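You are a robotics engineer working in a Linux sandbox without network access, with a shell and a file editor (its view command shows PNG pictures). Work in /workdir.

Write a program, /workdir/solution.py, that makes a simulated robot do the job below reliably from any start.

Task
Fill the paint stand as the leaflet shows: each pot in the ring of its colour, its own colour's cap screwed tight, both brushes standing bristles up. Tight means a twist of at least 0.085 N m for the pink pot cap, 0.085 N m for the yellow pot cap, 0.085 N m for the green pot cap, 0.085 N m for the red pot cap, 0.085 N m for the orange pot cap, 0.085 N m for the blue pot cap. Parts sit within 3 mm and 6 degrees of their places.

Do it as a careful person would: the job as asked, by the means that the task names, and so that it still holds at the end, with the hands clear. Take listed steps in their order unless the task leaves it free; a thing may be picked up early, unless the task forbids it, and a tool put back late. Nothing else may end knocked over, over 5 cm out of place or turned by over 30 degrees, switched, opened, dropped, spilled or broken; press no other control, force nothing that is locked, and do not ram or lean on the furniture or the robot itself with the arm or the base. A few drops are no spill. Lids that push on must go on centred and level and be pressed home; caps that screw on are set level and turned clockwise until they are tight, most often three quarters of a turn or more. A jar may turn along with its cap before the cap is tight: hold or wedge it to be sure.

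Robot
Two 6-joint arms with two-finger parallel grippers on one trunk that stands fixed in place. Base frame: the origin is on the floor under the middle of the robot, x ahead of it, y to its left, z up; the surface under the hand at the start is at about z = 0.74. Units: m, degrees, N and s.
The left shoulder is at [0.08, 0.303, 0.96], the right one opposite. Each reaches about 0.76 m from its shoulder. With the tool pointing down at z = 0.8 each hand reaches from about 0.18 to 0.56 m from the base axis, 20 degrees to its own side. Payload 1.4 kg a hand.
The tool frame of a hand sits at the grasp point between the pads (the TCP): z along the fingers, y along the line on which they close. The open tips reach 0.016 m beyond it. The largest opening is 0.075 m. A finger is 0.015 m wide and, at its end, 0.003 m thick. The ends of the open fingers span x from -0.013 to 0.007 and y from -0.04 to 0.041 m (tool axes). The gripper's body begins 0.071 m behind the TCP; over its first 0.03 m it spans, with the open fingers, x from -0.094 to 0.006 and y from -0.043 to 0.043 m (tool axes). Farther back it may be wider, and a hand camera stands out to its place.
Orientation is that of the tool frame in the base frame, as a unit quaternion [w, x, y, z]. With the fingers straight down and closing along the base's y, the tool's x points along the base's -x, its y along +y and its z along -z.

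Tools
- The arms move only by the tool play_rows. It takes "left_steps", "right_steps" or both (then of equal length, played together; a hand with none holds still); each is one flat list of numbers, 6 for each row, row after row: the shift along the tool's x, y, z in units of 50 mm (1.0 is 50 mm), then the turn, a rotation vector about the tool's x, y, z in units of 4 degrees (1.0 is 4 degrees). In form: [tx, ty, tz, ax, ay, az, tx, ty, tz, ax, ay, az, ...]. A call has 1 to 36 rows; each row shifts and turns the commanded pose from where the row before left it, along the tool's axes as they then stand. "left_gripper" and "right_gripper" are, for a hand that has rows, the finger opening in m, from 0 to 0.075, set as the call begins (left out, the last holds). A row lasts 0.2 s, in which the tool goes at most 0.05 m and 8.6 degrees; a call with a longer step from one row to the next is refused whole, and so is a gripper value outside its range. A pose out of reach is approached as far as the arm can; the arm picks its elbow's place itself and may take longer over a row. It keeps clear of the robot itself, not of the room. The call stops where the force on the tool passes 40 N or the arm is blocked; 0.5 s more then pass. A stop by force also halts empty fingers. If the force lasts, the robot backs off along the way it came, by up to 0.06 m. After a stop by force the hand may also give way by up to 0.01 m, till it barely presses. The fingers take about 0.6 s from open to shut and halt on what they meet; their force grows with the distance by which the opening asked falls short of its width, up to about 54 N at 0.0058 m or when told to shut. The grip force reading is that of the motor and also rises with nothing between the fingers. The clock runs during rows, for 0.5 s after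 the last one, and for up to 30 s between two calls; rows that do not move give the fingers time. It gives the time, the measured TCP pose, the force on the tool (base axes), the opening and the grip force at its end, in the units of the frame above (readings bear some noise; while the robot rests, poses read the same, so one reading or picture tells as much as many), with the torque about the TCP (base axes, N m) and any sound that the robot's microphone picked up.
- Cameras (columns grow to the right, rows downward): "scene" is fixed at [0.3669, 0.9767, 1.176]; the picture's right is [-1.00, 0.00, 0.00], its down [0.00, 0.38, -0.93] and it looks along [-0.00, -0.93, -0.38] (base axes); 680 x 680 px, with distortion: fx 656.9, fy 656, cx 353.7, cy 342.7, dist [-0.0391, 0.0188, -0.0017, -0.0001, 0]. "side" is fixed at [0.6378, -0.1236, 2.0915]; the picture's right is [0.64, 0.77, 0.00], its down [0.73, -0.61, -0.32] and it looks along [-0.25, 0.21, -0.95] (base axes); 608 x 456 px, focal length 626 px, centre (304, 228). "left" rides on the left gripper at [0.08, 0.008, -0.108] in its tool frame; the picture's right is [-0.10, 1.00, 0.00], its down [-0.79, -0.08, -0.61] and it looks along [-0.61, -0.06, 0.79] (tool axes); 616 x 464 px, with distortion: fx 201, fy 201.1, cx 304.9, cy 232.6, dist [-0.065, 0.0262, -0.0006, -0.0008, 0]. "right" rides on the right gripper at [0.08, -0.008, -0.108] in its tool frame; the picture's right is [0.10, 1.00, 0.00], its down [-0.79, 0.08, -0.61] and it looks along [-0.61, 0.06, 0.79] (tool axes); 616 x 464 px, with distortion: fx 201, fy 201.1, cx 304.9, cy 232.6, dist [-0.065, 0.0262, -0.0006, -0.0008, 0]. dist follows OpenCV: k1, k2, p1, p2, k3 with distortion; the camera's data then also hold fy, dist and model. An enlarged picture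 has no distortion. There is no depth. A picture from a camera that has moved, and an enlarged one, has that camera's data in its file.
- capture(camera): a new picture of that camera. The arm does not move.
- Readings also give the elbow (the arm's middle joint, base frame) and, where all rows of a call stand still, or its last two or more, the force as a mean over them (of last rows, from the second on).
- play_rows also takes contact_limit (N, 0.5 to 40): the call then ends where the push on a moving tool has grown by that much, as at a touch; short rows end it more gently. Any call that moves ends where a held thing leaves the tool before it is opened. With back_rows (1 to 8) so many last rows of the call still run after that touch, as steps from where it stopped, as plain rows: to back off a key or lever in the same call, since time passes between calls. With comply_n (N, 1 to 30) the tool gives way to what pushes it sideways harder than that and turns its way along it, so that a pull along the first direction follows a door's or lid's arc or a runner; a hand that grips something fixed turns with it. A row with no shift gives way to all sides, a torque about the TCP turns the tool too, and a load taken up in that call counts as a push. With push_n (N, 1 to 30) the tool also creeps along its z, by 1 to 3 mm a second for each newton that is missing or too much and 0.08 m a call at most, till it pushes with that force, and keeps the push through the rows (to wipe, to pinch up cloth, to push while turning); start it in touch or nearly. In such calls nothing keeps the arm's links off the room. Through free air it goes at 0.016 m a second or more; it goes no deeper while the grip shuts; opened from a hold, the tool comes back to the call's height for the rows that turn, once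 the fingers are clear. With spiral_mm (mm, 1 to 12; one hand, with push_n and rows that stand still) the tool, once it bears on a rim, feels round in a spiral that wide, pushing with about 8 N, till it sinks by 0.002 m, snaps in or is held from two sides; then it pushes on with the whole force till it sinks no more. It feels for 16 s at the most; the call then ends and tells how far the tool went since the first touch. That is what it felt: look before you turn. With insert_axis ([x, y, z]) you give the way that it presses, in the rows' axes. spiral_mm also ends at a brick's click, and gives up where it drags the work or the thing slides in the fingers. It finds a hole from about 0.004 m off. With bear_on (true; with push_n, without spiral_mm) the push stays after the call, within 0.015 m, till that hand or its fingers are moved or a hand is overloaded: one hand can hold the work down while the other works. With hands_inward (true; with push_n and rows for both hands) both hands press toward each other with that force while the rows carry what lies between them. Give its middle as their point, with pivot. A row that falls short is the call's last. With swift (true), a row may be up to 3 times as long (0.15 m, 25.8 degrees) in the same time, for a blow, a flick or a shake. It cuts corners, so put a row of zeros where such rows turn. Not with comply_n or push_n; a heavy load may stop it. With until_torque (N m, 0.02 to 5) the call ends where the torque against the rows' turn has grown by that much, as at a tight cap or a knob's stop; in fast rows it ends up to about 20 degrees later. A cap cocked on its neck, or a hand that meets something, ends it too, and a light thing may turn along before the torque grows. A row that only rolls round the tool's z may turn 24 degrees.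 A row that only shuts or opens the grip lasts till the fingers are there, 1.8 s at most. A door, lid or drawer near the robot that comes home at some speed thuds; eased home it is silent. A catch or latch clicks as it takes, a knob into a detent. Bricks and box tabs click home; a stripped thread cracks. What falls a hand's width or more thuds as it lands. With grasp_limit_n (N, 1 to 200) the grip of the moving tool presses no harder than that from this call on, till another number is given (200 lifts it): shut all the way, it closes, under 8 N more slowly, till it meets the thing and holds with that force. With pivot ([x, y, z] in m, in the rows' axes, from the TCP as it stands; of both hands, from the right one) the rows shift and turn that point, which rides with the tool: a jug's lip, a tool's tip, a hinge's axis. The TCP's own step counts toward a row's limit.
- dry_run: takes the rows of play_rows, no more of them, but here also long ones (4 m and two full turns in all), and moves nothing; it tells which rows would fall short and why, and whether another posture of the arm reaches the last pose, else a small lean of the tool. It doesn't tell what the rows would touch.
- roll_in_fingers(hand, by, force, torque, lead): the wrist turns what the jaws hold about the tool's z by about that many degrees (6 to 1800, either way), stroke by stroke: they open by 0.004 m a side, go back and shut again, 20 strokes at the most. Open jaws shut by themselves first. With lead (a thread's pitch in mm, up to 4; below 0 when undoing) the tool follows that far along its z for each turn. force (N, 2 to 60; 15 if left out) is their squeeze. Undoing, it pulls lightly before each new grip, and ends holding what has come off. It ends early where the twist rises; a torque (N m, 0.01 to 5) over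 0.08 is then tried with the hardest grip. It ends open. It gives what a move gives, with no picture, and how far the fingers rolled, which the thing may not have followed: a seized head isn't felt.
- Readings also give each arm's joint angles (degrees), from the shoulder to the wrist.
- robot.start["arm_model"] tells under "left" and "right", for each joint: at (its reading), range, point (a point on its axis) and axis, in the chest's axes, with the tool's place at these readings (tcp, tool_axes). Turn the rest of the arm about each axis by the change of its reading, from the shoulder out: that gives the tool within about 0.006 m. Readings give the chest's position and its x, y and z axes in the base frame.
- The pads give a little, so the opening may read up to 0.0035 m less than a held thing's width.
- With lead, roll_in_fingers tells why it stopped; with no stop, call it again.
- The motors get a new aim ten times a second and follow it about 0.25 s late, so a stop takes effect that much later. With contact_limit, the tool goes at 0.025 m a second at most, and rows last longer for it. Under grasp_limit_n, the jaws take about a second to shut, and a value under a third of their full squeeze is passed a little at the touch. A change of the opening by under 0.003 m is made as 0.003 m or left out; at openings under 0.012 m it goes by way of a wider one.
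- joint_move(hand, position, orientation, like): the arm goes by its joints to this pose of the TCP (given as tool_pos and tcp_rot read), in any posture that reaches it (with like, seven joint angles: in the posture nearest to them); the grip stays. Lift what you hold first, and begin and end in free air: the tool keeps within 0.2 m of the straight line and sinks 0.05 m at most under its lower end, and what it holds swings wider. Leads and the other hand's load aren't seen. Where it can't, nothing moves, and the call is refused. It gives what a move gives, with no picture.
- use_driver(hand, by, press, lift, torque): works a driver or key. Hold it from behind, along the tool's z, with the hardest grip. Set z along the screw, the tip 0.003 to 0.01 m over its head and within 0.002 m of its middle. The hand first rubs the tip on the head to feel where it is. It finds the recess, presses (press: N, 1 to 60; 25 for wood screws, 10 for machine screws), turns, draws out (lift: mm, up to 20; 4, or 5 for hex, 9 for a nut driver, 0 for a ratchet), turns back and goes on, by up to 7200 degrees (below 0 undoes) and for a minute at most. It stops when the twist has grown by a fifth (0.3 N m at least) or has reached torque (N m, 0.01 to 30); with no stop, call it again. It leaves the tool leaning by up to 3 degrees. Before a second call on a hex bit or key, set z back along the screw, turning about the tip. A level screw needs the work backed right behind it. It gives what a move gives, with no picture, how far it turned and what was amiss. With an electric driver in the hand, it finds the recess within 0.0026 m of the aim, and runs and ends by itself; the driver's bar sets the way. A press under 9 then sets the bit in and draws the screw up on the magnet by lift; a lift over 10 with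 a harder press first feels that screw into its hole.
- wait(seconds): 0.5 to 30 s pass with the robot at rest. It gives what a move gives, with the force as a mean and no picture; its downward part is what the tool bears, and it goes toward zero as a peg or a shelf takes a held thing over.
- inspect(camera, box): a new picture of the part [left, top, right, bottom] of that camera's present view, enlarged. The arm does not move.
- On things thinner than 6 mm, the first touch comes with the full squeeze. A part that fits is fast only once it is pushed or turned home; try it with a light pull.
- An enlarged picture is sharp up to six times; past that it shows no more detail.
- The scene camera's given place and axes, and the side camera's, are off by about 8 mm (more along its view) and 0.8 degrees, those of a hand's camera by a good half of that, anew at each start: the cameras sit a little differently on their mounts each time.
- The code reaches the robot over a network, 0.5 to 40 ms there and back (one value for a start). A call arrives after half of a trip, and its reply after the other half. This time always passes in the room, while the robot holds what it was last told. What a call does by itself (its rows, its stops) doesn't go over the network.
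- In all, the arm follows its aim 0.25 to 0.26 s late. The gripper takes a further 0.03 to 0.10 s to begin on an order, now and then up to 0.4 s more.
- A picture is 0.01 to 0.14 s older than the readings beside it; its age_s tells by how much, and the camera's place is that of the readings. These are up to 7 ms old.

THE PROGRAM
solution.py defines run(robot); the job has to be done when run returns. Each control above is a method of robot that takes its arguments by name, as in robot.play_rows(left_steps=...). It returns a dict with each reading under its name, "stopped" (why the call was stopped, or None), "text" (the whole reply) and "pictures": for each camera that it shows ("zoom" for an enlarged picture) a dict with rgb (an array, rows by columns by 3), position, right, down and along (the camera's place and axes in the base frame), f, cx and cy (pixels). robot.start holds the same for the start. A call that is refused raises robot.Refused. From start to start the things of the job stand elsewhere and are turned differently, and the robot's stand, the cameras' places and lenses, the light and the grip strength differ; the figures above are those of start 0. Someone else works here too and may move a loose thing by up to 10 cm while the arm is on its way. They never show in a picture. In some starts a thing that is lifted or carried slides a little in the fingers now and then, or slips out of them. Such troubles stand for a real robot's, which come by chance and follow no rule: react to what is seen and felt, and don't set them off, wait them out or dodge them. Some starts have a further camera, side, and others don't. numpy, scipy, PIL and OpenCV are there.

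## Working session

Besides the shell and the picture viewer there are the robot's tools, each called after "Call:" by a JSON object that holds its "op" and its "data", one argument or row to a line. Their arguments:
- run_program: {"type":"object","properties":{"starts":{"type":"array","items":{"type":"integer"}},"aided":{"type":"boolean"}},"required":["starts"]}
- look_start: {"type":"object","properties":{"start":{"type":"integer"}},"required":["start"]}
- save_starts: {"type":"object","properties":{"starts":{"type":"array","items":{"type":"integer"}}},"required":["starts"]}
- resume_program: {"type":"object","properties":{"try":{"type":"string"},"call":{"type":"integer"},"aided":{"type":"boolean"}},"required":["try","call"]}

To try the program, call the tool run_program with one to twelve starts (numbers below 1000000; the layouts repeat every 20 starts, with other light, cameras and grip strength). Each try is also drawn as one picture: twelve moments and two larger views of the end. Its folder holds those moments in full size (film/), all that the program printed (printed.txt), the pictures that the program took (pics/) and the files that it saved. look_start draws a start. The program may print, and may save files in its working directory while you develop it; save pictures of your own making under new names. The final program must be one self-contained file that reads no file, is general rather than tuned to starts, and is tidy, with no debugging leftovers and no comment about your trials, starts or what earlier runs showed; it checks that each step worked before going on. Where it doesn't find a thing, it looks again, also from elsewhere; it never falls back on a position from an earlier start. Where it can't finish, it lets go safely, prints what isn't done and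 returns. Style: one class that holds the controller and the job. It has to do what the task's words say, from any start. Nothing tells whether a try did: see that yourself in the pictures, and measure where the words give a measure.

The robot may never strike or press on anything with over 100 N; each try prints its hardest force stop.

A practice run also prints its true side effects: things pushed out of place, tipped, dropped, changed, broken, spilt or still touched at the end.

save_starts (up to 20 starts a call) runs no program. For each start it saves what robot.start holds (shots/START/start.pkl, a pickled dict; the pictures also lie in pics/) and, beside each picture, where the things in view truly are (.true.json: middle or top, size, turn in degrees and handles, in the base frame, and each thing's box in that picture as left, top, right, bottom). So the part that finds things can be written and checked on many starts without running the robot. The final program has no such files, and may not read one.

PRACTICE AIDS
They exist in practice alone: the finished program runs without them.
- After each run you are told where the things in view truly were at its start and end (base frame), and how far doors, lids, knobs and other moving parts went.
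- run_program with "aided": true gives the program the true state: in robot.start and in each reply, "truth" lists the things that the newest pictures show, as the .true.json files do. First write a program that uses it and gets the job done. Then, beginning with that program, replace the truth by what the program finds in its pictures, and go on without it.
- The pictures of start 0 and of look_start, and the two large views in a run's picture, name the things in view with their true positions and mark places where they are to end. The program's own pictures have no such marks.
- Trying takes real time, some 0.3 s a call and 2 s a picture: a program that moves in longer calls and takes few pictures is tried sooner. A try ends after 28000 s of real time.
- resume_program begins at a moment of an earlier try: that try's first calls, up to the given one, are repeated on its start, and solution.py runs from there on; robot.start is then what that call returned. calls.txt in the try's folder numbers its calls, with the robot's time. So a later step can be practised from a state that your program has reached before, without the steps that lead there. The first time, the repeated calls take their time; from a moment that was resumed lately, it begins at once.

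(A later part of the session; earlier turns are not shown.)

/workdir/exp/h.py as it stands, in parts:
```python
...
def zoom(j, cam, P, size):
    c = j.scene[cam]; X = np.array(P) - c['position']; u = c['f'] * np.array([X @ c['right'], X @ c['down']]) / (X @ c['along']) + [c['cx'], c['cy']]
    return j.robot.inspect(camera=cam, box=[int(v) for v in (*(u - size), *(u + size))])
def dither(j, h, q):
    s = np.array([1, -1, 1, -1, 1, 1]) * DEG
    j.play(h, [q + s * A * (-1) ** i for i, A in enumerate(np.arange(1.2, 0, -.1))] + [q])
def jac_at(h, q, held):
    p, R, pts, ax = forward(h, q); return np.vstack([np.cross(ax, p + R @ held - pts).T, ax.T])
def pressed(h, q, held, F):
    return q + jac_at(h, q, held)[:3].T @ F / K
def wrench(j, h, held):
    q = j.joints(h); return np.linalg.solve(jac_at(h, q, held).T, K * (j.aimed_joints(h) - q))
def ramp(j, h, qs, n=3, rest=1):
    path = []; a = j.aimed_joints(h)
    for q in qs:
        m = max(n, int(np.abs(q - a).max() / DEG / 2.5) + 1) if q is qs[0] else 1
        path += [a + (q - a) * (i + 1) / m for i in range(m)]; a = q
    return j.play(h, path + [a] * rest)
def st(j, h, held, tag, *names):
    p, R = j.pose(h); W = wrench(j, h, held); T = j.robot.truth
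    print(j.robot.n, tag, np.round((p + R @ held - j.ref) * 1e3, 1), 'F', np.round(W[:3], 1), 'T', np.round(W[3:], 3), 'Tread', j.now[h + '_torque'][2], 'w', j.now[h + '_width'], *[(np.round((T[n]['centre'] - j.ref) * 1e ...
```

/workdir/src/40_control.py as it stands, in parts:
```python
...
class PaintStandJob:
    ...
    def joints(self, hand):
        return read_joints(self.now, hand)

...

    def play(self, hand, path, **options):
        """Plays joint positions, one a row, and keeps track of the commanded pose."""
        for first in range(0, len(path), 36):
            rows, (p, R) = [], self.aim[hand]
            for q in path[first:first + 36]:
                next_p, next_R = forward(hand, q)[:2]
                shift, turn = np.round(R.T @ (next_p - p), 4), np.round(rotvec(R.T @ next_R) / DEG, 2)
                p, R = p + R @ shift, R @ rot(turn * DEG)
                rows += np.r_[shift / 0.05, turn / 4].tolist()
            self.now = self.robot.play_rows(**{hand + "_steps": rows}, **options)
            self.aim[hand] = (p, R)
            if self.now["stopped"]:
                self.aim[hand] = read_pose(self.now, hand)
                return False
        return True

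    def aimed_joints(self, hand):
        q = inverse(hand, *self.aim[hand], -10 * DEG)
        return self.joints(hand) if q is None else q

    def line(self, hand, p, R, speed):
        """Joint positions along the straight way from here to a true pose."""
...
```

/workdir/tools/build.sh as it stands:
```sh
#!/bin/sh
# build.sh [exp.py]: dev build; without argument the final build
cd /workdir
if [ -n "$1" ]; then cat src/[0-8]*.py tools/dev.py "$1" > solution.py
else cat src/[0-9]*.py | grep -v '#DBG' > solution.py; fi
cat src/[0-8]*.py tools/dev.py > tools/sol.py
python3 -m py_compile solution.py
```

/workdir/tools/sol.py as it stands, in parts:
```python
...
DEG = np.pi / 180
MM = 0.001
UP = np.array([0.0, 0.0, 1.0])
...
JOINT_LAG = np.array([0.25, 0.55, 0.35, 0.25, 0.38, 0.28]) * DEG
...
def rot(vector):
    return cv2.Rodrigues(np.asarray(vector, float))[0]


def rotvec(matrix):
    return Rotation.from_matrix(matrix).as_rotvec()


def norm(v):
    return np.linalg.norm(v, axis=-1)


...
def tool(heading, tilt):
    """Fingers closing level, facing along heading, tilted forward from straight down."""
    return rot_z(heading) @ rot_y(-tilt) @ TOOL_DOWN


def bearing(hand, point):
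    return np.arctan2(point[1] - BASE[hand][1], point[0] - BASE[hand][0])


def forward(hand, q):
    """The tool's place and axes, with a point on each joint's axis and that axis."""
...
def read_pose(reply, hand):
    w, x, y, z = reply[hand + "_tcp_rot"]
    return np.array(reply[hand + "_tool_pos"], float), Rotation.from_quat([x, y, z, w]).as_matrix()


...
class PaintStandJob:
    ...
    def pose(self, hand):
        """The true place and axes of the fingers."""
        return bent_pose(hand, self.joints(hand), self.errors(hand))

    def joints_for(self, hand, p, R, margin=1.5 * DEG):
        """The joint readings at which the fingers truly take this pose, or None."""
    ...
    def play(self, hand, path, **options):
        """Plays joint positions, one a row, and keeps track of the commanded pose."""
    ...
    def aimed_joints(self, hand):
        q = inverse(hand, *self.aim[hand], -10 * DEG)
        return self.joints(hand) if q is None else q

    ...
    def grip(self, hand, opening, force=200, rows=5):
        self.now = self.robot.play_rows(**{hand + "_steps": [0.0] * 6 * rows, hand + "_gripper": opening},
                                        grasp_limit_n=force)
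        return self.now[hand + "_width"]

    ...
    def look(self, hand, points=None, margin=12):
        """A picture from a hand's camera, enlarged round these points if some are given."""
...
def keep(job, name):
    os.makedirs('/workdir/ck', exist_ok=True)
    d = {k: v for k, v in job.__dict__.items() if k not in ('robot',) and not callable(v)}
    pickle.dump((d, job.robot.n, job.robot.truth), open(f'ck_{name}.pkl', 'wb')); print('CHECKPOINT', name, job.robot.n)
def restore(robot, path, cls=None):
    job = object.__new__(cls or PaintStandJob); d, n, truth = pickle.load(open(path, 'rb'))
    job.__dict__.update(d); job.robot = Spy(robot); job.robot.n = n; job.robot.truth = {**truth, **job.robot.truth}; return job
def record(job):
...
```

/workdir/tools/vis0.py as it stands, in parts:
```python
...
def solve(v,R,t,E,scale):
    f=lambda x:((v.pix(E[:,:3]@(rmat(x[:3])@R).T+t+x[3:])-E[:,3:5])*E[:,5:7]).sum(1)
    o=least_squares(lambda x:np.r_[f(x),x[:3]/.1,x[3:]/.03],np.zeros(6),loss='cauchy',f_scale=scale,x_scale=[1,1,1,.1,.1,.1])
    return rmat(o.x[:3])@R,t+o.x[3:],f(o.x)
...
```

```bash
cd /workdir; cat runs/015*/printed.txt | cut -c1-220
```

```text
[-0.0467  0.2142 -0.3083 -0.076  -0.0712  0.0105]
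156 p [ 0.3509 -0.0999  0.7636] F [-0.5, 0.4, 1.6] T [-0.04, 0.02, -0.03] w 0.05 0.0 ([0.356, -0.096, 0.751], -112.0, 0)
157 p [ 0.3504 -0.1005  0.763 ] F [-0.14, 0.17, 1.72] T [-0.05, 0.08, -0.02] w 0.0315 26.7 ([0.357, -0.098, 0.751], -112.0, 0)
159 p [ 0.3517 -0.0995  0.8642] F [3.5, 2.5, -1.5] T [0.05, -0.05, -0.04] w 0.0315 26.9 ([0.359, -0.096, 0.854], -112.0, 1)
LEARN right [ 0.11 -0.22  0.04] [-0.  -1.6 -1.8] 6.2 [ 0.3857  0.1365 97.251 ]
held [ 0.0011 -0.0012  0.0145] [0.0011 0.001  0.0003]
[0.345 0.195 0.797] [0.3438 0.1957 0.774 ]
CHECKPOINT near 167
171 hover(0, 0) 3 [0.1 0.1 6. ] F [-4.6 -5.1 -1.5] T [ 1.511 -1.05  -0.444] Tread -0.01 w 0.0315 ([1, -1, 6], -47.0, 0) ([0, 0, -18], -16.0, 0)
172    press3 [-0.2 -1.   4.9] F [ 2.   3.7 -3.4] T [-0.828  0.471  0.163] Tread -0.01 w 0.0315 ([1, -1, 6], -47.0, 0) ([0, 0, -18], -16.0, 0)
173    press6 [ 0.6 -1.9  4.3] F [ 1.3  3.2 -6.4] T [-0.703  0.31   0.104] Tread -0.02 w 0.0315 ([1, -1, 6], -47.0, 0) ([0, 1, -18], -16.0, 0)
179 hover(0, 0) 4 [-0.  -0.7  5.8] F [-12.8 -16.3  -3.7] T [ 4.646 -3.007 -1.204] Tread 0.04 w 0.0315 ([1, -1, 6], -47.0, 0) ([0, 1, -18], -16.0, 0)
180    press3 [-0.3 -0.8  4.3] F [-3.4 -4.1 -4.7] T [ 1.309 -0.811 -0.342] Tread 0.05 w 0.0315 ([1, -1, 6], -47.0, 0) ([0, 1, -18], -17.0, 0)
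181    press6 [-0.3 -1.2  3.7] F [-7.5 -9.7 -8.5] T [ 2.829 -1.792 -0.714] Tread 0.04 w 0.0315 ([1, -1, 6], -47.0, 0) ([0, 1, -18], -17.0, 0)
187 hover(1, 0) 4 [ 0.5 -0.8  5.8] F [ -9.8 -12.2  -3. ] T [ 3.524 -2.287 -0.934] Tread -0.02 w 0.0315 ([1, -1, 6], -47.0, 0) ([0, 1, -18], -17.0, 0)
188    press3 [ 1.  -1.5  4.7] F [ 0.1  1.2 -3.9] T [-0.106  0.014 -0.021] Tread -0.02 w 0.0315 ([1, -1, 6], -47.0, 1) ([0, 1, -18], -17.0, 0)
189    press6 [ 0.8 -2.   3.9] F [-12.3 -16.4 -10. ] T [ 4.714 -2.928 -1.123] Tread -0.01 w 0.0315 ([1, -1, 6], -47.0, 0) ([0, 1, -18], -17.0, 0)
195 hover(2, 0) 4 [2.2 0.2 7.2] F [-4.5 -6.  -2. ] T [ 1.773 -1.061 -0.409] Tread 0.02 w 0.0315 ([2, 0, 8], -47.0, 1) ([0, 1, -18], -17.0, 0)
196    press3 [ 2.5 -0.6  4.9] F [ -8.6 -11.7  -6.1] T [ 3.373 -2.047 -0.776] Tread 0.03 w 0.0315 ([2, 0, 6], -47.0, 0) ([0, 1, -18], -17.0, 0)
197    press6 [ 2.5 -1.2  3.8] F [-6.7 -8.9 -8.3] T [ 2.58  -1.595 -0.617] Tread -0.03 w 0.0315 ([2, 0, 6], -47.0, 0) ([0, 1, -18], -17.0, 0)
203 hover(3, 0) 4 [ 2.7 -1.1  5.5] F [-0.7 -0.2 -0.5] T [ 0.148 -0.149 -0.062] Tread -0.01 w 0.0315 ([2, -1, 6], -47.0, 0) ([0, 1, -18], -17.0, 0)
204    press3 [ 2.9 -1.8  4.6] F [ 6.5  9.9 -2.3] T [-2.512  1.533  0.565] Tread -0.04 w 0.0315 ([2, -1, 6], -47.0, 0) ([0, 1, -18], -17.0, 0)
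205    press6 [ 2.9 -2.2  3.7] F [-5.5 -6.8 -8.1] T [ 2.057 -1.311 -0.523] Tread 0.05 w 0.0315 ([2, -1, 6], -47.0, 0) ([0, 1, -18], -17.0, 0)
211 hover(0, 1) 4 [-0.6  1.3  5.6] F [-4.2 -4.6 -1.5] T [ 1.401 -0.952 -0.428] Tread -0.01 w 0.0315 ([0, 1, 6], -47.0, 0) ([0, 0, -18], -17.0, 0)
212    press3 [0.4 0.1 4.7] F [-6.7 -8.6 -5.6] T [ 2.553 -1.591 -0.623] Tread -0.01 w 0.0315 ([0, 1, 6], -47.0, 0) ([0, 0, -18], -18.0, 0)
213    press6 [ 0.4 -0.6  3.8] F [-3.4 -3.9 -7.5] T [ 1.239 -0.8   -0.316] Tread -0.06 w 0.0311 ([0, 1, 6], -47.0, 0) ([0, 0, -18], -18.0, 0)
217 hover(0, 2) 2 [0.4 1.7 5.5] F [3.9 6.8 0.7] T [-1.759  0.977  0.326] Tread 0.02 w 0.0311 ([1, 1, 6], -47.0, 0) ([0, 0, -18], -19.0, 0)
218    press3 [0.8 0.7 4.5] F [-10.9 -14.4  -6.6] T [ 4.162 -2.588 -1.019] Tread 0.0 w 0.0311 ([1, 1, 6], -47.0, 0) ([0, 0, -18], -19.0, 0)
219    press6 [0.6 0.2 4. ] F [ 6.6 10.4 -5. ] T [-2.661  1.6    0.568] Tread -0.01 w 0.0311 ([1, 1, 6], -47.0, 0) ([0, 0, -18], -19.0, 0)
224 hover(0, 3) 3 [0.1 2.9 9.2] F [ 1.3  3.4 -0.8] T [-0.712  0.353  0.07 ] Tread 0.02 w 0.0311 ([1, 2, 10], -47.0, 0) ([1, 0, -18], -20.0, 0)
225    press3 [-0.1  0.5  4.8] F [-0.5  0.3 -4.2] T [ 0.179 -0.112 -0.088] Tread -0.04 w 0.0315 ([0, 1, 6], -47.0, 0) ([1, 1, -18], -20.0, 1)
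226    press6 [-1.1  0.8  4.1] F [ 5.9  8.9 -5.4] T [-2.221  1.414  0.489] Tread 0.07 w 0.0315 ([1, 1, 6], -47.0, 0) ([1, 1, -18], -20.0, 1)
232 hover(-1, 0) 4 [-1.4 -0.3  5.8] F [-11.5 -15.5  -3.3] T [ 4.362 -2.669 -1.049] Tread 0.04 w 0.0315 ([0, -1, 6], -47.0, 0) ([1, 1, -18], -20.0, 0)
233    press3 [-0.8 -1.6  4.7] F [ 4.1  6.6 -2.8] T [-1.621  1.019  0.346] Tread 0.02 w 0.0315 ([0, -1, 6], -47.0, 1) ([1, 1, -18], -20.0, 0)
234    press6 [-1.7 -1.6  3.9] F [ 4.   6.  -5.7] T [-1.474  0.987  0.345] Tread 0.04 w 0.0315 ([0, -1, 6], -47.0, 1) ([1, 1, -18], -20.0, 0)
239 hover(-2, 0) 3 [-1.8 -0.2  5.9] F [-0.5  1.  -0.4] T [-0.148 -0.029 -0.052] Tread 0.05 w 0.0315 ([-1, -1, 6], -47.0, 1) ([1, 1, -18], -20.0, 0)
240    press3 [-1.1 -1.3  4.5] F [-3.5 -4.  -4.7] T [ 1.301 -0.798 -0.334] Tread 0.0 w 0.0315 ([-1, -1, 6], -47.0, 0) ([1, 1, -18], -20.0, 0)
241    press6 [-1.3 -1.5  3.9] F [11.9 18.1 -3.6] T [-4.807  2.898  1.055] Tread 0.04 w 0.0315 ([0, -1, 6], -47.0, 1) ([1, 1, -18], -20.0, 0)
246 hover(0, -1) 3 [ 0.2 -1.4  7.6] F [-5.4 -7.1 -2.4] T [ 2.099 -1.258 -0.467] Tread 0.03 w 0.0315 ([0, -1, 8], -47.0, 0) ([1, 1, -18], -20.0, 0)
247    press3 [ 0.6 -2.1  4.6] F [ 2.7  4.4 -3.1] T [-1.058  0.653  0.252] Tread -0.05 w 0.0315 ([0, -1, 6], -47.0, 0) ([1, 1, -18], -20.0, 0)
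248    press6 [-0.1 -2.3  3.8] F [-3.4 -4.6 -7.6] T [ 1.419 -0.814 -0.306] Tread -0.02 w 0.0315 ([0, -1, 6], -47.0, 0) ([1, 1, -18], -20.0, 0)
254 hover(0, -2) 4 [ 0.4 -2.6  5.7] F [-2.  -1.7 -0.9] T [ 0.59  -0.448 -0.192] Tread -0.04 w 0.0315 ([0, -2, 6], -47.0, 0) ([1, 1, -18], -20.0, 0)
255    press3 [ 0.5 -3.1  4.7] F [ 0.8  2.  -3.7] T [-0.357  0.213  0.047] Tread 0.03 w 0.0315 ([0, -2, 6], -47.0, 0) ([1, 1, -18], -20.0, 0)
256    press6 [ 0.2 -3.3  3.9] F [-5.1 -6.6 -8. ] T [ 1.976 -1.213 -0.482] Tread 0.01 w 0.0315 ([0, -2, 6], -47.0, 0) ([1, 1, -18], -20.0, 0)
```

```bash
cd /workdir; python3 - <<'EOF'
s=open('exp/h.py').read()
s=s.replace("return np.linalg.solve(jac_at(h, q, held).T, K * (j.aimed_joints(h) - q))","""A = jac_at(h, q, held).T * [1, 1, 1, .003, .003, .03] / (K * JOINT_LAG)[:, None]; b = (j.aimed_joints(h) - q) / JOINT_LAG
    return np.linalg.solve(A.T @ A + np.eye(6) / 100, A.T @ b) * [1, 1, 1, .003, .003, .03]""")
s=s.replace("'T', np.round(W[3:], 3)","'T', np.round(W[5], 3)")
open('exp/h.py','w').write(s)
EOF
cat > exp/e4a.py <<'EOF'
def run(robot):
    j = restore(robot, '/workdir/runs/015_start0/ck_near.pkl'); record(j); T = j.robot.truth
    h = 'right'; n = 'green pot cap'; pot = 'green paint pot'; tilt = 28 * DEG; held = j.held
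    b = bearing(h, j.ref); RR = lambda a: tool(b + a * DEG, tilt)
    at = lambda d, a: j.joints_for(h, j.ref + np.array(d) * MM - RR(a) @ held, RR(a))
    fix = np.zeros(3); off = (0.3, 1)
    for k in range(5):
        j.play(h, [at([*off, z] + fix, 35) for z in (14, 24, 24, 16, 10, 6, 4, 4)]); p, Rn = j.pose(h); e = (p + Rn @ held - j.ref) / MM - [*off, 0]
        if norm(e[:2]) < .5: break
        fix[:2] -= .7 * e[:2]
    st(j, h, held, f'hover{off} {k}', n, pot)
    F = [0, 0, -5]; c = [*off, 4]
    ramp(j, h, [pressed(h, at(c, 35), held, F)], 5); st(j, h, held, 'press', n, pot)
    zoom(j, 'scene', j.ref, 57)
    for s in range(9):
        for a0 in (35, 0):
            ramp(j, h, [pressed(h, at(c, a0 - 5 * i), held, F) for i in range(1, 8)], 1); st(j, h, held, f'turn {s}', n, pot)
        p, Rn = j.pose(h); c = (p + Rn @ held - j.ref) / MM; c[:2] = off
        ramp(j, h, [at(c, -35)], 3); j.grip(h, .045); st(j, h, held, '   open', n, pot); j.look(h, [j.ref, j.ref - UP * .03], 30)
        if T[n]['tilt'] > 10: break
        ramp(j, h, [at(c + [0, 0, 1], -35 + 7 * i) for i in range(1, 11)], 1)
        j.grip(h, 0, 30, 6); st(j, h, held, '   shut', n, pot)
        ramp(j, h, [pressed(h, at(c, 35), held, F)], 3)
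    zoom(j, 'scene', j.ref, 57)
EOF
cat exp/h.py exp/e4a.py > exp/e4.py; tools/build.sh exp/e4.py
```

```text
(no output)
```

Call:
{"op": "resume_program", "data": {
  "try": "015_start0",
  "call": 167,
  "aided": true
}}

```text
start 0: the program ran to its end; ended at 357 s after 80 calls; force stops 0; side effects: pot cap green is still touched; picture: runs/016_start0/film.png
truly, at the start (base frame, m): paint stand middle [0.387, 0.136, 0.757], turned 97.0 degrees; pink paint pot middle [0.472, 0.471, 0.763], turned -38.0 degrees; yellow paint pot middle [0.312, 0.465, 0.763], turned -138.0 degrees; green paint pot middle [0.373, 0.372, 0.763], turned 10.0 degrees; red paint pot middle [0.476, 0.381, 0.763], turned -13.0 degrees; orange paint pot middle [0.316, 0.375, 0.763], turned -113.0 degrees; blue paint pot middle [0.413, 0.476, 0.763], turned -74.0 degrees; chubby brush middle [0.356, -0.199, 0.762], turned -92.0 degrees; chubby brush middle [0.355, -0.245, 0.762], turned -92.0 degrees; pink pot cap middle [0.294, -0.148, 0.751], turned -132.0 degrees; yellow pot cap middle [0.446, -0.153, 0.751], turned -52.0 degrees; green pot cap middle [0.356, -0.096, 0.751], turned -112.0 degrees; red pot cap middle [0.28, -0.094, 0.751], turned -152.0 degrees; orange pot cap middle [0.37, -0.15, 0.751], turned -92.0 degrees; blue pot cap middle [0.432, -0.098, 0.751], turned -72.0 degrees; cap tray middle [0.361, -0.164, 0.75], turned -92.0 degrees
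truly, at the end (base frame, m): paint stand middle [0.387, 0.136, 0.757], turned 97.0 degrees; pink paint pot middle [0.472, 0.471, 0.763], turned -38.0 degrees; yellow paint pot middle [0.354, 0.131, 0.779], turned -150.0 degrees; green paint pot middle [0.346, 0.196, 0.779], turned -42.0 degrees; red paint pot middle [0.476, 0.381, 0.763], turned -13.0 degrees; orange paint pot middle [0.316, 0.375, 0.763], turned -113.0 degrees; blue paint pot middle [0.413, 0.204, 0.779], turned -103.0 degrees; chubby brush middle [0.356, -0.199, 0.762], turned -92.0 degrees; chubby brush middle [0.355, -0.245, 0.762], turned -92.0 degrees; pink pot cap middle [0.294, -0.148, 0.751], turned -132.0 degrees; yellow pot cap middle [0.446, -0.153, 0.751], turned -52.0 degrees; green pot cap middle [0.346, 0.195, 0.795], turned 31.0 degrees; red pot cap middle [0.28, -0.094, 0.751], turned -152.0 degrees; orange pot cap middle [0.37, -0.15, 0.751], turned -92.0 degrees; blue pot cap middle [0.432, -0.098, 0.751], turned -72.0 degrees; pot tray middle [0.394, 0.423, 0.747], turned -88.0 degrees
05    shut [2.9 1.3 8. ] F [-0.3 -0.1 -0.1] T 0.006 Tread -0.01 w 0.0 ([1, 1, -2], 35.0, 0) ([1, 1, -18], -38.0, 0)
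207 turn 4 [ 2.4 -0.   6.2] F [-0.1  0.2 -5.3] T -0.094 Tread 0.04 w 0.0 ([1, 0, -2], 34.0, 0) ([1, 1, -18], -39.0, 0)
208 turn 4 [ 3.9 -1.2  6.9] F [-0.3  0.2 -4.9] T -0.077 Tread 0.03 w 0.0 ([1, 1, -2], 34.0, 0) ([1, 1, -18], -39.0, 0)
210    open [ 5.9 -1.3  8.6] F [-0.6  0.4 -0.2] T -0.037 Tread -0.01 w 0.0448 ([1, 1, -2], 34.0, 0) ([1, 1, -18], -39.0, 0)
213    shut [1.4 0.7 7.9] F [-0.5 -0.7  1.3] T 0.003 Tread 0.0 w 0.0 ([1, 1, -2], 34.0, 0) ([1, 1, -18], -39.0, 0)
215 turn 5 [ 1.8 -0.   6.6] F [-0.2 -0.  -4.8] T -0.134 Tread 0.04 w 0.0 ([1, 1, -2], 34.0, 0) ([1, 1, -18], -40.0, 0)
216 turn 5 [ 3.2 -2.2  6.9] F [-1.  -0.6 -2.9] T -0.13 Tread 0.04 w 0.0 ([1, 0, -2], 33.0, 0) ([1, 1, -18], -40.0, 0)
218    open [ 4.2 -1.3  8.6] F [-0.7 -0.1  0.7] T -0.097 Tread 0.01 w 0.0451 ([2, 0, -2], 33.0, 0) ([2, 0, -18], -40.0, 0)
221    shut [1.8 0.1 9.3] F [-0.3 -0.2  0.5] T 0.015 Tread -0.04 w 0.0 ([2, 0, -2], 33.0, 0) ([2, 0, -18], -40.0, 0)
223 turn 6 [ 1.6 -2.4  6.4] F [ 0.1  0.5 -5.3] T -0.099 Tread 0.12 w 0.0 ([2, 0, -2], 33.0, 0) ([2, 0, -18], -41.0, 0)
224 turn 6 [ 1.9 -3.7  6.8] F [-0.6 -0.  -3.8] T -0.088 Tread 0.07 w 0.0 ([2, 0, -2], 32.0, 0) ([2, 0, -18], -41.0, 0)
226    open [ 4.5 -2.8  8.8] F [-0.3  0.4 -0. ] T -0.084 Tread 0.05 w 0.0444 ([2, 0, -2], 32.0, 0) ([2, 0, -18], -41.0, 0)
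229    shut [1.1 0.6 8.2] F [-0.4 -0.7  1.3] T 0.041 Tread -0.04 w 0.0 ([2, 0, -2], 32.0, 0) ([2, 0, -18], -41.0, 0)
231 turn 7 [ 1.  -0.6  6.3] F [ 0.1  0.2 -5.2] T -0.082 Tread 0.08 w 0.0 ([2, 0, -2], 32.0, 0) ([2, 0, -18], -41.0, 0)
232 turn 7 [ 2.3 -2.5  6.7] F [-0.8 -0.6 -2.9] T -0.12 Tread 0.05 w 0.0 ([2, 0, -2], 32.0, 0) ([2, 0, -18], -42.0, 0)
234    open [ 4.9 -1.8  9.7] F [-0.7 -0.   0.7] T -0.076 Tread 0.02 w 0.0455 ([2, 0, -2], 32.0, 0) ([2, 0, -18], -42.0, 0)
237    shut [1.2 0.9 8.1] F [-0.3 -0.5  0.9] T 0.016 Tread 0.0 w 0.0 ([2, 0, -2], 32.0, 0) ([2, 0, -18], -42.0, 0)
239 turn 8 [ 1.6 -0.4  6.5] F [ 0.2  0.4 -5.5] T -0.066 Tread 0.1 w 0.0 ([2, 0, -2], 31.0, 0) ([2, 0, -18], -42.0, 0)
240 turn 8 [ 2.6 -1.9  7.2] F [-0.6 -0.2 -3.8] T -0.103 Tread 0.05 w 0.0 ([2, 0, -2], 31.0, 0) ([2, 0, -18], -42.0, 0)
242    open [ 3.8 -1.5  8.6] F [-0.5  0.1  0.5] T -0.092 Tread 0.05 w 0.0448 ([2, 0, -2], 31.0, 0) ([2, 0, -18], -42.0, 0)
245    shut [1.1 0.2 8.4] F [-0.5 -0.9  1.6] T 0.044 Tread -0.02 w 0.0 ([1, 1, -2], 31.0, 0) ([1, 1, -18], -42.0, 0)
```

```bash
cd /workdir; head -20 runs/016*/printed.txt | cut -c1-220
```

```text
172 hover(0.3, 1) 4 [0.6 2.2 8.6] F [ 0.   1.  -1.9] T -0.085 Tread 0.04 w 0.0315 ([2, 1, 9], -47.0, 1) ([0, 0, -18], -16.0, 0)
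173 press [ 1.7 -1.3  4.5] F [ 0.1  1.  -6.3] T -0.039 Tread -0.02 w 0.0315 ([1, 0, 6], -47.0, 0) ([0, 1, -18], -16.0, 0)
175 turn 0 [ 0.1 -1.1  4.7] F [ 0.4  0.7 -6. ] T -0.11 Tread 0.07 w 0.0315 ([2, 0, 6], -81.0, 0) ([0, 1, -18], -20.0, 0)
176 turn 0 [-1.  -1.3 -0.7] F [-0.6 -0.9 -2.3] T -0.157 Tread 0.07 w 0.0315 ([1, -1, 0], -116.0, 0) ([1, 0, -18], -27.0, 0)
178    open [-0.1 -1.   0.3] F [-0.1 -0.2  0.9] T -0.071 Tread 0.03 w 0.0455 ([1, 0, 0], -116.0, 0) ([1, 0, -18], -28.0, 0)
181    shut [1.5 2.  4.2] F [-0.1  0.2 -0.6] T 0.019 Tread 0.0 w 0.0308 ([1, 0, 0], -116.0, 1) ([1, 0, -18], -27.0, 0)
183 turn 1 [1.3 1.5 2.8] F [ 0.4  0.7 -6.5] T -0.106 Tread 0.08 w 0.0308 ([1, 0, 0], -150.0, 0) ([1, 0, -18], -29.0, 0)
184 turn 1 [2.4 0.6 2.9] F [-0.1  0.1 -5.1] T -0.144 Tread 0.05 w 0.0308 ([2, 0, -1], 175.0, 0) ([2, 0, -18], -31.0, 0)
186    open [3.1 0.7 4.7] F [-0.5 -0.4  0.7] T -0.077 Tread -0.01 w 0.0448 ([1, 0, -1], 174.0, 0) ([1, 0, -18], -31.0, 0)
189    shut [1.1 0.6 7.6] F [-0.1  0.2 -0.3] T -0.016 Tread -0.01 w 0.0297 ([0, 0, -1], 175.0, 0) ([0, 0, -18], -30.0, 0)
191 turn 2 [-2.4 -3.3  2.3] F [ 0.6  0.8 -5.7] T -0.114 Tread 0.11 w 0.0297 ([1, 1, -1], 143.0, 1) ([1, 1, -18], -30.0, 0)
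192 turn 2 [-3.2 -2.   2.1] F [ 0.1 -0.3 -3.7] T -0.138 Tread 0.06 w 0.0297 ([1, 1, -1], 108.0, 0) ([1, 1, -18], -31.0, 0)
194    open [-2.6 -1.6  4. ] F [ 0.9  0.6 -0.7] T -0.063 Tread 0.02 w 0.0448 ([1, 1, -1], 108.0, 0) ([1, 1, -18], -31.0, 0)
197    shut [1.1 1.  6.2] F [-0.2 -0.1  0.1] T 0.045 Tread -0.01 w 0.0297 ([0, 0, -1], 105.0, 0) ([0, 0, -18], -34.0, 0)
199 turn 3 [-0.2  0.9  4.8] F [ 0.6  0.7 -6.3] T -0.07 Tread -0.01 w 0.0297 ([1, 0, -2], 70.0, 0) ([1, 0, -18], -36.0, 0)
200 turn 3 [0.4 0.3 4.6] F [-0.3 -0.3 -4.3] T -0.089 Tread 0.07 w 0.0297 ([1, 1, -2], 35.0, 0) ([1, 1, -18], -38.0, 0)
202    open [1.8 0.9 6.2] F [-0.   0.1 -0.2] T -0.04 Tread 0.02 w 0.0448 ([1, 1, -2], 35.0, 0) ([1, 1, -18], -38.0, 0)
205    shut [2.9 1.3 8. ] F [-0.3 -0.1 -0.1] T 0.006 Tread -0.01 w 0.0 ([1, 1, -2], 35.0, 0) ([1, 1, -18], -38.0, 0)
207 turn 4 [ 2.4 -0.   6.2] F [-0.1  0.2 -5.3] T -0.094 Tread 0.04 w 0.0 ([1, 0, -2], 34.0, 0) ([1, 1, -18], -39.0, 0)
208 turn 4 [ 3.9 -1.2  6.9] F [-0.3  0.2 -4.9] T -0.077 Tread 0.03 w 0.0 ([1, 1, -2], 34.0, 0) ([1, 1, -18], -39.0, 0)
```

```bash
cd /workdir; cat > exp/e4a.py <<'EOF'
def run(robot):
    j = restore(robot, '/workdir/runs/015_start0/ck_near.pkl'); record(j); T = j.robot.truth
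    h = 'right'; n = 'green pot cap'; pot = 'green paint pot'; tilt = 28 * DEG; held = j.held
    b = bearing(h, j.ref); RR = lambda a: tool(b + a * DEG, tilt)
    at = lambda d, a: j.joints_for(h, j.ref + np.array(d) * MM - RR(a) @ held, RR(a))
    fix = np.zeros(3); off = (0.3, 1)
    for k in range(5):
        j.play(h, [at([*off, z] + fix, 35) for z in (14, 24, 24, 16, 10, 6, 4, 4)]); p, Rn = j.pose(h); e = (p + Rn @ held - j.ref) / MM - [*off, 0]
        if norm(e[:2]) < .5: break
        fix[:2] -= .7 * e[:2]
    F = [0, 0, -5]; c = [*off, 4]
    ramp(j, h, [pressed(h, at(c, 35), held, F)], 5); st(j, h, held, 'press', n, pot)
    for s, f in enumerate((5, 5, 5, 5, 5, 5, 5, 10, 15)):
        F = [0, 0, -f]
        ramp(j, h, [pressed(h, at(c, 35), held, F)], 3)
        for a0 in ((35, 25, 15, 5, -5, -15, -25) if s == 0 else (35, 0)):
            ramp(j, h, [pressed(h, at(c, a0 - 5 * i), held, F) for i in range(1, 3 if s == 0 else 8)], 1); st(j, h, held, f'turn {s}', n, pot)
        c = np.array([*off, (T[n]['centre'][2] - j.ref[2]) / MM - 2])
        ramp(j, h, [at(c, -35)], 3); j.grip(h, .045); j.look(h, [j.ref, j.ref - UP * .03], 30)
        if T[n]['tilt'] > 10: break
        ramp(j, h, [at(c, -35 + 7 * i) for i in range(1, 11)], 1)
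        if s == 5: keep(j, 'mid')
        if s == 8: break
        j.grip(h, 0, 30, 6); st(j, h, held, '   shut', n, pot)
    ramp(j, h, [at(c + [0, 0, 50], 35)], 3); zoom(j, 'scene', j.ref, 57)
EOF
cat exp/h.py exp/e4a.py > exp/e4.py; tools/build.sh exp/e4.py
```

```text
(no output)
```

Call:
{"op": "resume_program", "data": {
  "try": "015_start0",
  "call": 167,
  "aided": true
}}

```text
start 0: the program ran to its end; ended at 351 s after 83 calls; force stops 0; side effects: none; picture: runs/017_start0/film.png
truly, at the start (base frame, m): paint stand middle [0.387, 0.136, 0.757], turned 97.0 degrees; pink paint pot middle [0.472, 0.471, 0.763], turned -38.0 degrees; yellow paint pot middle [0.312, 0.465, 0.763], turned -138.0 degrees; green paint pot middle [0.373, 0.372, 0.763], turned 10.0 degrees; red paint pot middle [0.476, 0.381, 0.763], turned -13.0 degrees; orange paint pot middle [0.316, 0.375, 0.763], turned -113.0 degrees; blue paint pot middle [0.413, 0.476, 0.763], turned -74.0 degrees; chubby brush middle [0.356, -0.199, 0.762], turned -92.0 degrees; chubby brush middle [0.355, -0.245, 0.762], turned -92.0 degrees; pink pot cap middle [0.294, -0.148, 0.751], turned -132.0 degrees; yellow pot cap middle [0.446, -0.153, 0.751], turned -52.0 degrees; green pot cap middle [0.356, -0.096, 0.751], turned -112.0 degrees; red pot cap middle [0.28, -0.094, 0.751], turned -152.0 degrees; orange pot cap middle [0.37, -0.15, 0.751], turned -92.0 degrees; blue pot cap middle [0.432, -0.098, 0.751], turned -72.0 degrees; cap tray middle [0.361, -0.164, 0.75], turned -92.0 degrees
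truly, at the end (base frame, m): paint stand middle [0.387, 0.136, 0.757], turned 97.0 degrees; pink paint pot middle [0.472, 0.471, 0.763], turned -38.0 degrees; yellow paint pot middle [0.354, 0.131, 0.779], turned -150.0 degrees; green paint pot middle [0.346, 0.196, 0.779], turned 80.0 degrees; red paint pot middle [0.476, 0.381, 0.763], turned -13.0 degrees; orange paint pot middle [0.316, 0.375, 0.763], turned -113.0 degrees; blue paint pot middle [0.413, 0.204, 0.779], turned -103.0 degrees; chubby brush middle [0.356, -0.199, 0.762], turned -92.0 degrees; chubby brush middle [0.355, -0.245, 0.762], turned -92.0 degrees; pink pot cap middle [0.294, -0.148, 0.751], turned -132.0 degrees; yellow pot cap middle [0.446, -0.153, 0.751], turned -52.0 degrees; green pot cap middle [0.346, 0.196, 0.794], turned 47.0 degrees; red pot cap middle [0.28, -0.094, 0.751], turned -152.0 degrees; orange pot cap middle [0.37, -0.15, 0.751], turned -92.0 degrees; blue pot cap middle [0.432, -0.098, 0.751], turned -72.0 degrees; pot tray middle [0.394, 0.423, 0.747], turned -88.0 degrees
, -18], -37.0, 0)
195 turn 2 [1.8 1.4 0.1] F [ 0.   0.3 -5.6] T -0.139 Tread 0.08 w 0.0308 ([2, 0, -1], 140.0, 1) ([2, 0, -18], -39.0, 1)
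196 turn 2 [2.  0.7 0.5] F [-0.4 -0.1 -4.7] T -0.175 Tread 0.06 w 0.0308 ([2, 0, -1], 105.0, 1) ([2, 0, -18], -40.0, 1)
201    shut [2.3 0.6 0.9] F [-0.1  0.3 -0.6] T 0.019 Tread -0.06 w 0.0311 ([1, 0, -1], 104.0, 0) ([1, 0, -18], -40.0, 0)
203 turn 3 [ 1.1  0.2 -0.3] F [ 0.2  0.5 -5.8] T -0.18 Tread 0.07 w 0.0311 ([2, 1, -1], 70.0, 1) ([2, 1, -18], -42.0, 1)
204 turn 3 [ 0.6 -0.1 -0. ] F [ 0.3  0.3 -5.4] T -0.103 Tread 0.07 w 0.0311 ([2, 1, -2], 35.0, 1) ([2, 1, -18], -43.0, 1)
209    shut [ 1.5  2.2 -1.4] F [-0.2 -0.2  0. ] T 0.041 Tread -0.01 w 0.0311 ([0, 0, -2], 35.0, 0) ([0, 0, -18], -43.0, 0)
211 turn 4 [ 1.1  1.3 -2.7] F [-0.   0.2 -5.4] T -0.149 Tread 0.1 w 0.0311 ([1, 0, -2], 1.0, 1) ([1, 0, -18], -46.0, 1)
212 turn 4 [ 2.1  0.6 -2.7] F [ 0.1  0.3 -5.4] T -0.102 Tread 0.03 w 0.0311 ([2, 0, -2], -35.0, 1) ([2, 1, -18], -50.0, 1)
217    shut [ 2.   1.1 -0. ] F [-0.1  0.4 -0.7] T 0.037 Tread -0.05 w 0.0308 ([1, 0, -2], -35.0, 0) ([1, 0, -18], -50.0, 0)
219 turn 5 [ 0.9  1.  -1.4] F [ 0.2  0.6 -5.9] T -0.134 Tread 0.12 w 0.0308 ([2, 1, -3], -69.0, 1) ([2, 1, -18], -53.0, 1)
220 turn 5 [ 1.5  0.1 -1. ] F [-0.3 -0.1 -4.4] T -0.211 Tread 0.1 w 0.0308 ([2, 0, -2], -104.0, 1) ([2, 1, -18], -83.0, 1)
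CHECKPOINT mid 224
225    shut [ 1.1  1.3 -0. ] F [ 0.   0.5 -0.9] T -0.025 Tread 0.0 w 0.0311 ([0, 1, -3], -105.0, 0) ([0, 1, -18], -84.0, 0)
227 turn 6 [ 0.6  1.1 -1.3] F [ 0.6  1.2 -7. ] T -0.202 Tread 0.08 w 0.0311 ([1, 1, -3], -139.0, 1) ([1, 1, -18], -116.0, 1)
228 turn 6 [ 0.6  0.3 -0.7] F [-0.7 -0.7 -3.4] T -0.199 Tread 0.08 w 0.0311 ([2, 1, -3], -174.0, 1) ([2, 1, -18], -150.0, 1)
233    shut [ 2.3  1.6 -0.3] F [-0.2  0.3 -0.7] T -0.013 Tread -0.02 w 0.0311 ([1, 0, -3], -174.0, 0) ([1, 0, -18], -150.0, 0)
235 turn 7 [ 1.2  0.5 -2.9] F [  0.1   0.9 -11.2] T -0.243 Tread 0.1 w 0.0311 ([1, 1, -3], 152.0, 1) ([1, 1, -18], -177.0, 1)
236 turn 7 [ 1.1  0.3 -2.6] F [-0.4  0.1 -9.8] T -0.263 Tread 0.13 w 0.0311 ([2, 1, -3], 117.0, 1) ([1, 1, -18], 148.0, 1)
241    shut [ 1.3  1.8 -2.2] F [-0.2 -0.1  0.1] T 0.011 Tread -0.04 w 0.0311 ([0, 1, -3], 116.0, 0) ([0, 1, -18], 147.0, 0)
243 turn 8 [-0.9 -0.5 -6.8] F [  0.2   0.5 -15.5] T -0.218 Tread 0.17 w 0.0308 ([1, 1, -3], 83.0, 0) ([1, 1, -18], 116.0, 0)
244 turn 8 [-0.3 -1.2 -6.2] F [ -0.4  -0.2 -13.8] T -0.207 Tread 0.15 w 0.0308 ([1, 1, -3], 47.0, 0) ([1, 1, -18], 80.0, 0)
```

```bash
cd /workdir; head -10 runs/017*/printed.txt | cut -c1-220
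```

```text
172 press [ 1.3 -0.9  4.7] F [-0.   0.4 -5.3] T -0.019 Tread 0.0 w 0.0315 ([1, 0, 6], -47.0, 0) ([0, 0, -18], -16.0, 0)
174 turn 0 [-0.6 -0.3  4.5] F [ 0.6  1.4 -7.2] T -0.157 Tread 0.07 w 0.0315 ([1, 0, 6], -56.0, 1) ([0, 1, -18], -17.0, 0)
175 turn 0 [-0.6 -0.5  4.8] F [ 0.6  0.9 -6.4] T -0.12 Tread 0.06 w 0.0315 ([1, 0, 6], -66.0, 1) ([0, 1, -18], -18.0, 1)
176 turn 0 [-1.  -1.   4.4] F [ 0.4  0.3 -5.5] T -0.111 Tread 0.09 w 0.0315 ([1, 0, 6], -76.0, 1) ([0, 1, -18], -24.0, 0)
177 turn 0 [-1.3 -0.7  4.5] F [ 0.6  0.3 -5.4] T -0.112 Tread 0.1 w 0.0315 ([1, 0, 6], -86.0, 1) ([0, 1, -18], -26.0, 1)
178 turn 0 [-1.  -1.4  4.5] F [-0.2 -0.8 -3.4] T -0.098 Tread 0.1 w 0.0315 ([0, 0, 6], -96.0, 1) ([0, 0, -18], -28.0, 0)
179 turn 0 [-1.5 -1.8 -0.6] F [-0.3 -0.6 -3.2] T -0.063 Tread 0.05 w 0.0315 ([1, -1, 0], -106.0, 0) ([1, -1, -18], -30.0, 0)
180 turn 0 [-1.1 -1.4 -0.7] F [-0.6 -0.9 -2.3] T -0.135 Tread 0.03 w 0.0315 ([1, -1, 0], -116.0, 0) ([1, -1, -18], -32.0, 0)
185    shut [2.1 2.  2.6] F [-0.5 -0.9  1.1] T 0.019 Tread -0.04 w 0.0311 ([1, 0, 0], -116.0, 0) ([1, 0, -18], -32.0, 0)
187 turn 1 [2.2 1.5 1.4] F [ 0.2  0.6 -6.3] T -0.12 Tread 0.07 w 0.0311 ([2, 0, 0], -151.0, 1) ([2, 0, -18], -35.0, 1)
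```

```bash
cd /workdir
cat > exp/e4a.py <<'EOF'
def run(robot):
    j = restore(robot, '/workdir/runs/015_start0/ck_near.pkl'); record(j); T = j.robot.truth
    h = 'right'; n = 'green pot cap'; pot = 'green paint pot'; tilt = 28 * DEG; held = j.held
    b = bearing(h, j.ref)
    for off, a0, lean, f in (((0, 0), 35, 0, 3), ((0, 0), 15, 0, 3), ((0, 0), 35, 0, 1.5), ((2, 0), 35, 0, 3), ((-2, 0), 35, 0, 3), ((0, 3), 35, 0, 3), ((0, -3), 35, 0, 3), ((4, 0), 35, 0, 3), ((0, 0), 35, 3, 3), ((0, 0), 35, 6, 3)):
        RR = lambda a: tool(b + a * DEG, tilt + lean * DEG)
        at = lambda d, a: j.joints_for(h, j.ref + np.array(d) * MM - RR(a) @ held, RR(a))
        j.ref = np.array(T[pot]['centre']) + [0, 0, .018]
        fix = np.zeros(3)
        for k in range(5):
            j.play(h, [at([*off, z] + fix, a0) for z in (14, 24, 24, 16, 10, 6, 4, 4)]); p, Rn = j.pose(h); e = (p + Rn @ held - j.ref) / MM - [*off, 0]
            if norm(e[:2]) < .6: break
            fix[:2] -= .7 * e[:2]
        F = [0, 0, -f]; c = np.array([*off, 4]) + fix * .5
        ramp(j, h, [at([*off, -2] + fix, a0)], 2, 0)
        ramp(j, h, [pressed(h, at(c, a0), held, F)], 2); st(j, h, held, f'=== {off} {a0} {lean} {f}', n, pot)
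        for a in range(a0, -40, -10):
            ramp(j, h, [pressed(h, at(c, a - 5 * i), held, F) for i in range(1, 3)], 1, 0)
            d = np.round((np.array(T[n]['centre']) - T[pot]['centre']) * 1e3)
            print('  ', d[:2], int(T[n]['yaw'] - T[pot]['yaw']), int(T[pot]['yaw']), end='')
            if d[2] < 21: break
        print(); st(j, h, held, '   end', n, pot)
        if d[2] < 21:
            c[2] = 0
            for a in range(a - 10, 40, 10):
                ramp(j, h, [pressed(h, at(c, a + 5 * i), held, [0, 0, 2.5]) for i in range(1, 3)], 1, 0)
                if T[n]['centre'][2] - T[pot]['centre'][2] > .022: break
            st(j, h, held, '   undone', n, pot)
            if T[pot]['centre'][2] > .781: break
        ramp(j, h, [at([*off, 20], 20)], 3)
EOF
cat exp/h.py exp/e4a.py > exp/e4.py; tools/build.sh exp/e4.py
```

```text
(no output)
```

Call:
{"op": "resume_program", "data": {
  "try": "015_start0",
  "call": 167,
  "aided": true
}}

```text
start 0: the program crashed; ended at 249 s after 28 calls; force stops 0; side effects: pot cap green is still touched; picture: runs/018_start0/film.png
truly, at the start (base frame, m): paint stand middle [0.387, 0.136, 0.757], turned 97.0 degrees; pink paint pot middle [0.472, 0.471, 0.763], turned -38.0 degrees; yellow paint pot middle [0.312, 0.465, 0.763], turned -138.0 degrees; green paint pot middle [0.373, 0.372, 0.763], turned 10.0 degrees; red paint pot middle [0.476, 0.381, 0.763], turned -13.0 degrees; orange paint pot middle [0.316, 0.375, 0.763], turned -113.0 degrees; blue paint pot middle [0.413, 0.476, 0.763], turned -74.0 degrees; chubby brush middle [0.356, -0.199, 0.762], turned -92.0 degrees; chubby brush middle [0.355, -0.245, 0.762], turned -92.0 degrees; pink pot cap middle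 [0.294, -0.148, 0.751], turned -132.0 degrees; yellow pot cap middle [0.446, -0.153, 0.751], turned -52.0 degrees; green pot cap middle [0.356, -0.096, 0.751], turned -112.0 degrees; red pot cap middle [0.28, -0.094, 0.751], turned -152.0 degrees; orange pot cap middle [0.37, -0.15, 0.751], turned -92.0 degrees; blue pot cap middle [0.432, -0.098, 0.751], turned -72.0 degrees; cap tray middle [0.361, -0.164, 0.75], turned -92.0 degrees
truly, at the end (base frame, m): paint stand middle [0.387, 0.136, 0.757], turned 97.0 degrees; pink paint pot middle [0.472, 0.471, 0.763], turned -38.0 degrees; yellow paint pot middle [0.354, 0.131, 0.779], turned -150.0 degrees; green paint pot middle [0.345, 0.196, 0.779], turned -18.0 degrees; red paint pot middle [0.476, 0.381, 0.763], turned -13.0 degrees; orange paint pot middle [0.316, 0.375, 0.763], turned -113.0 degrees; blue paint pot middle [0.413, 0.204, 0.779], turned -103.0 degrees; chubby brush middle [0.356, -0.199, 0.762], turned -92.0 degrees; chubby brush middle [0.355, -0.245, 0.762], turned -92.0 degrees; pink pot cap middle [0.294, -0.148, 0.751], turned -132.0 degrees; yellow pot cap middle [0.446, -0.153, 0.751], turned -52.0 degrees; green pot cap middle [0.342, 0.194, 0.806], turned -62.0 degrees; red pot cap middle [0.28, -0.094, 0.751], turned -152.0 degrees; orange pot cap middle [0.37, -0.15, 0.751], turned -92.0 degrees; blue pot cap middle [0.432, -0.098, 0.751], turned -72.0 degrees; pot tray middle [0.394, 0.423, 0.747], turned -88.0 degrees
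173 === (0, 0) 35 0 3 [1.9 0.8 5.3] F [-0.3 -0.2 -2.9] T -0.01 Tread -0.01 w 0.0315 ([2, 1, 6], -47.0, 1) ([0, 0, -18], -16.0, 0)
   [4. 0.] -40 -17   [ 5. -2.] -48 -18   [ 4. -3.] -58 -19   [ 4. -4.] -68 -19   [ 4. -5.] -77 -20   [ 3. -3.] -86 -20   [ 3. -2.] -97 -20   [ 2. -1.] -105 -21
181    end [-0.3 -0.2  5.5] F [-1.2 -1.2 -0. ] T -0.196 Tread 0.1 w 0.0315 ([2, 0, 6], -126.0, 0) ([0, 1, -18], -21.0, 0)
187 === (0, 0) 15 0 3 [ 1.3 -0.3  5.4] F [-0.2  0.3 -3.4] T -0.043 Tread 0.0 w 0.0315 ([2, 1, 6], -67.0, 1) ([0, 0, -18], -18.0, 1)
   [4. 0.] -58 -18   [ 5. -2.] -68 -19   [ 4. -3.] -78 -19   [ 3. -2.] -86 -20   [ 3. -2.] -97 -20   [ 3. -2.] -105 -21
193    end [ 0.1 -1.4  5.9] F [-1.4 -1.3  0.4] T -0.15 Tread 0.09 w 0.0315 ([3, -2, 6], -126.0, 0) ([0, 0, -18], -21.0, 0)
Traceback (most recent call last):
  File "solution.py", line 629, in run
    j.play(h, [at([*off, z] + fix, a0) for z in (14, 24, 24, 16, 10, 6, 4, 4)]); p, Rn = j.pose(h); e = (p + Rn @ held - j.ref) / MM - [*off, 0]
    ~~~~~~^^^^^^^^^^^^^^^^^^^^^^^^^^^^^^^^^^^^^^^^^^^^^^^^^^^^^^^^^^^^^^^^^^^^^
  File "solution.py", line 434, in play
    self.now = self.robot.play_rows(**{hand + "_steps": rows}, **options)
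               ~~~~~~~~~~~~~~~~~~~~^^^^^^^^^^^^^^^^^^^^^^^^^^^^^^^^^^^^^^
  File "solution.py", line 567, in f
    r = getattr(s.r, k)(**a)
Refused: row 1 steps farther than a row can; nothing moved
```

```bash
cd /workdir; python3 - <<'EOF'
s=open('src/40_control.py').read()
old=s[s.index('    def play(self'):s.index('    def aimed_joints')]
new='''    def play(self, hand, path, **options):
        """Plays joint positions, one a row, and keeps track of the commanded pose."""
        (p, R), rows, aims = self.aim[hand], [], []
        for q in path:
            next_p, next_R = forward(hand, q)[:2]
            parts = int(max(norm(next_p - p) / 0.045, norm(rotvec(R.T @ next_R)) / (8 * DEG))) + 1
            for left in range(parts, 0, -1):
                shift = np.round(R.T @ (next_p - p) / left, 4)
                turn = np.round(rotvec(R.T @ next_R) / DEG / left, 2)
                p, R = p + R @ shift, R @ rot(turn * DEG)
                rows.append(np.r_[shift / 0.05, turn / 4])
                aims.append((p, R))
        for first in range(0, len(rows), 36):
            self.now = self.robot.play_rows(**{hand + "_steps": np.ravel(rows[first:first + 36]).tolist()}, **options)
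            self.aim[hand] = aims[:first + 36][-1]
            if self.now["stopped"]:
                self.aim[hand] = read_pose(self.now, hand)
                return False
        return True

'''
open('src/40_control.py','w').write(s.replace(old,new))
EOF
cat > exp/e4a.py <<'EOF'
def run(robot):
    j = restore(robot, '/workdir/runs/015_start0/ck_near.pkl'); record(j); T = j.robot.truth
    h = 'right'; n = 'green pot cap'; pot = 'green paint pot'; tilt = 28 * DEG; held = j.held
    b = bearing(h, j.ref); a0 = 10
    for off, mode in (((0, 0), 'own'), ((2, 0), 'own'), ((0, -2), 'own'), ((-2, 2), 'own'), ((2, 0), 'robot'), ((0, 2), 'robot')):
        RR = lambda a: tool(b + a * DEG, tilt)
        at = lambda d, a: j.joints_for(h, j.ref + np.array(d) * MM - RR(a) @ held, RR(a))
        j.ref = np.array(T[pot]['centre']) + [0, 0, .018]
        fix = np.zeros(3)
        for k in range(5):
            j.play(h, [at([*off, z] + fix, a0) for z in (14, 24, 24, 16, 10, 6, 4, 4)]); p, Rn = j.pose(h); e = (p + Rn @ held - j.ref) / MM - [*off, 0]
            if norm(e[:2]) < .6: break
            fix[:2] -= .7 * e[:2]
        c = np.array([*off, 4]) + fix * .5
        ramp(j, h, [at([*off, -5] + fix, a0)], 2, 0); st(j, h, held, f'=== {off} {mode}', n, pot)
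        rel = lambda: np.round((np.array(T[n]['centre']) - T[pot]['centre']) * 1e3).astype(int).tolist()
        if mode == 'own':
            for r in (3, 5, 7, 9, 11):
                for half in (0, 1):
                    ramp(j, h, [pressed(h, at(c + r * np.r_[np.cos(t), np.sin(t), 0], a0), held, [0, 0, -2]) for t in (np.arange(1, 7) / 6 + half) * np.pi], 1, 0)
                    print(r, rel(), end='  ')
                    if rel()[2] < 21: break
                if rel()[2] < 21: break
            print()
        else:
            j.now = j.robot.play_rows(right_steps=[0.] * 12, push_n=8, spiral_mm=4, insert_axis=[float(v) for v in RR(a0).T @ -UP]); print([l for l in j.now['text'].split('\n') if l.split(':')[0] not in j.now])
            print('lag', (j.aimed_joints(h) - j.joints(h)) / DEG); j.aim[h] = read_pose(j.now, h)
        st(j, h, held, '   end', n, pot)
        ramp(j, h, [at([*off, 30], a0)], 3); st(j, h, held, '   up', n, pot)
        if mode == 'robot': dither(j, h, j.aimed_joints(h)); print((j.aimed_joints(h) - j.joints(h)) / DEG); j.aim[h] = read_pose(j.now, h)
        if T[pot]['centre'][2] > .781: break
EOF
cat exp/h.py exp/e4a.py > exp/e4.py; tools/build.sh exp/e4.py
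```

```text
(no output)
```

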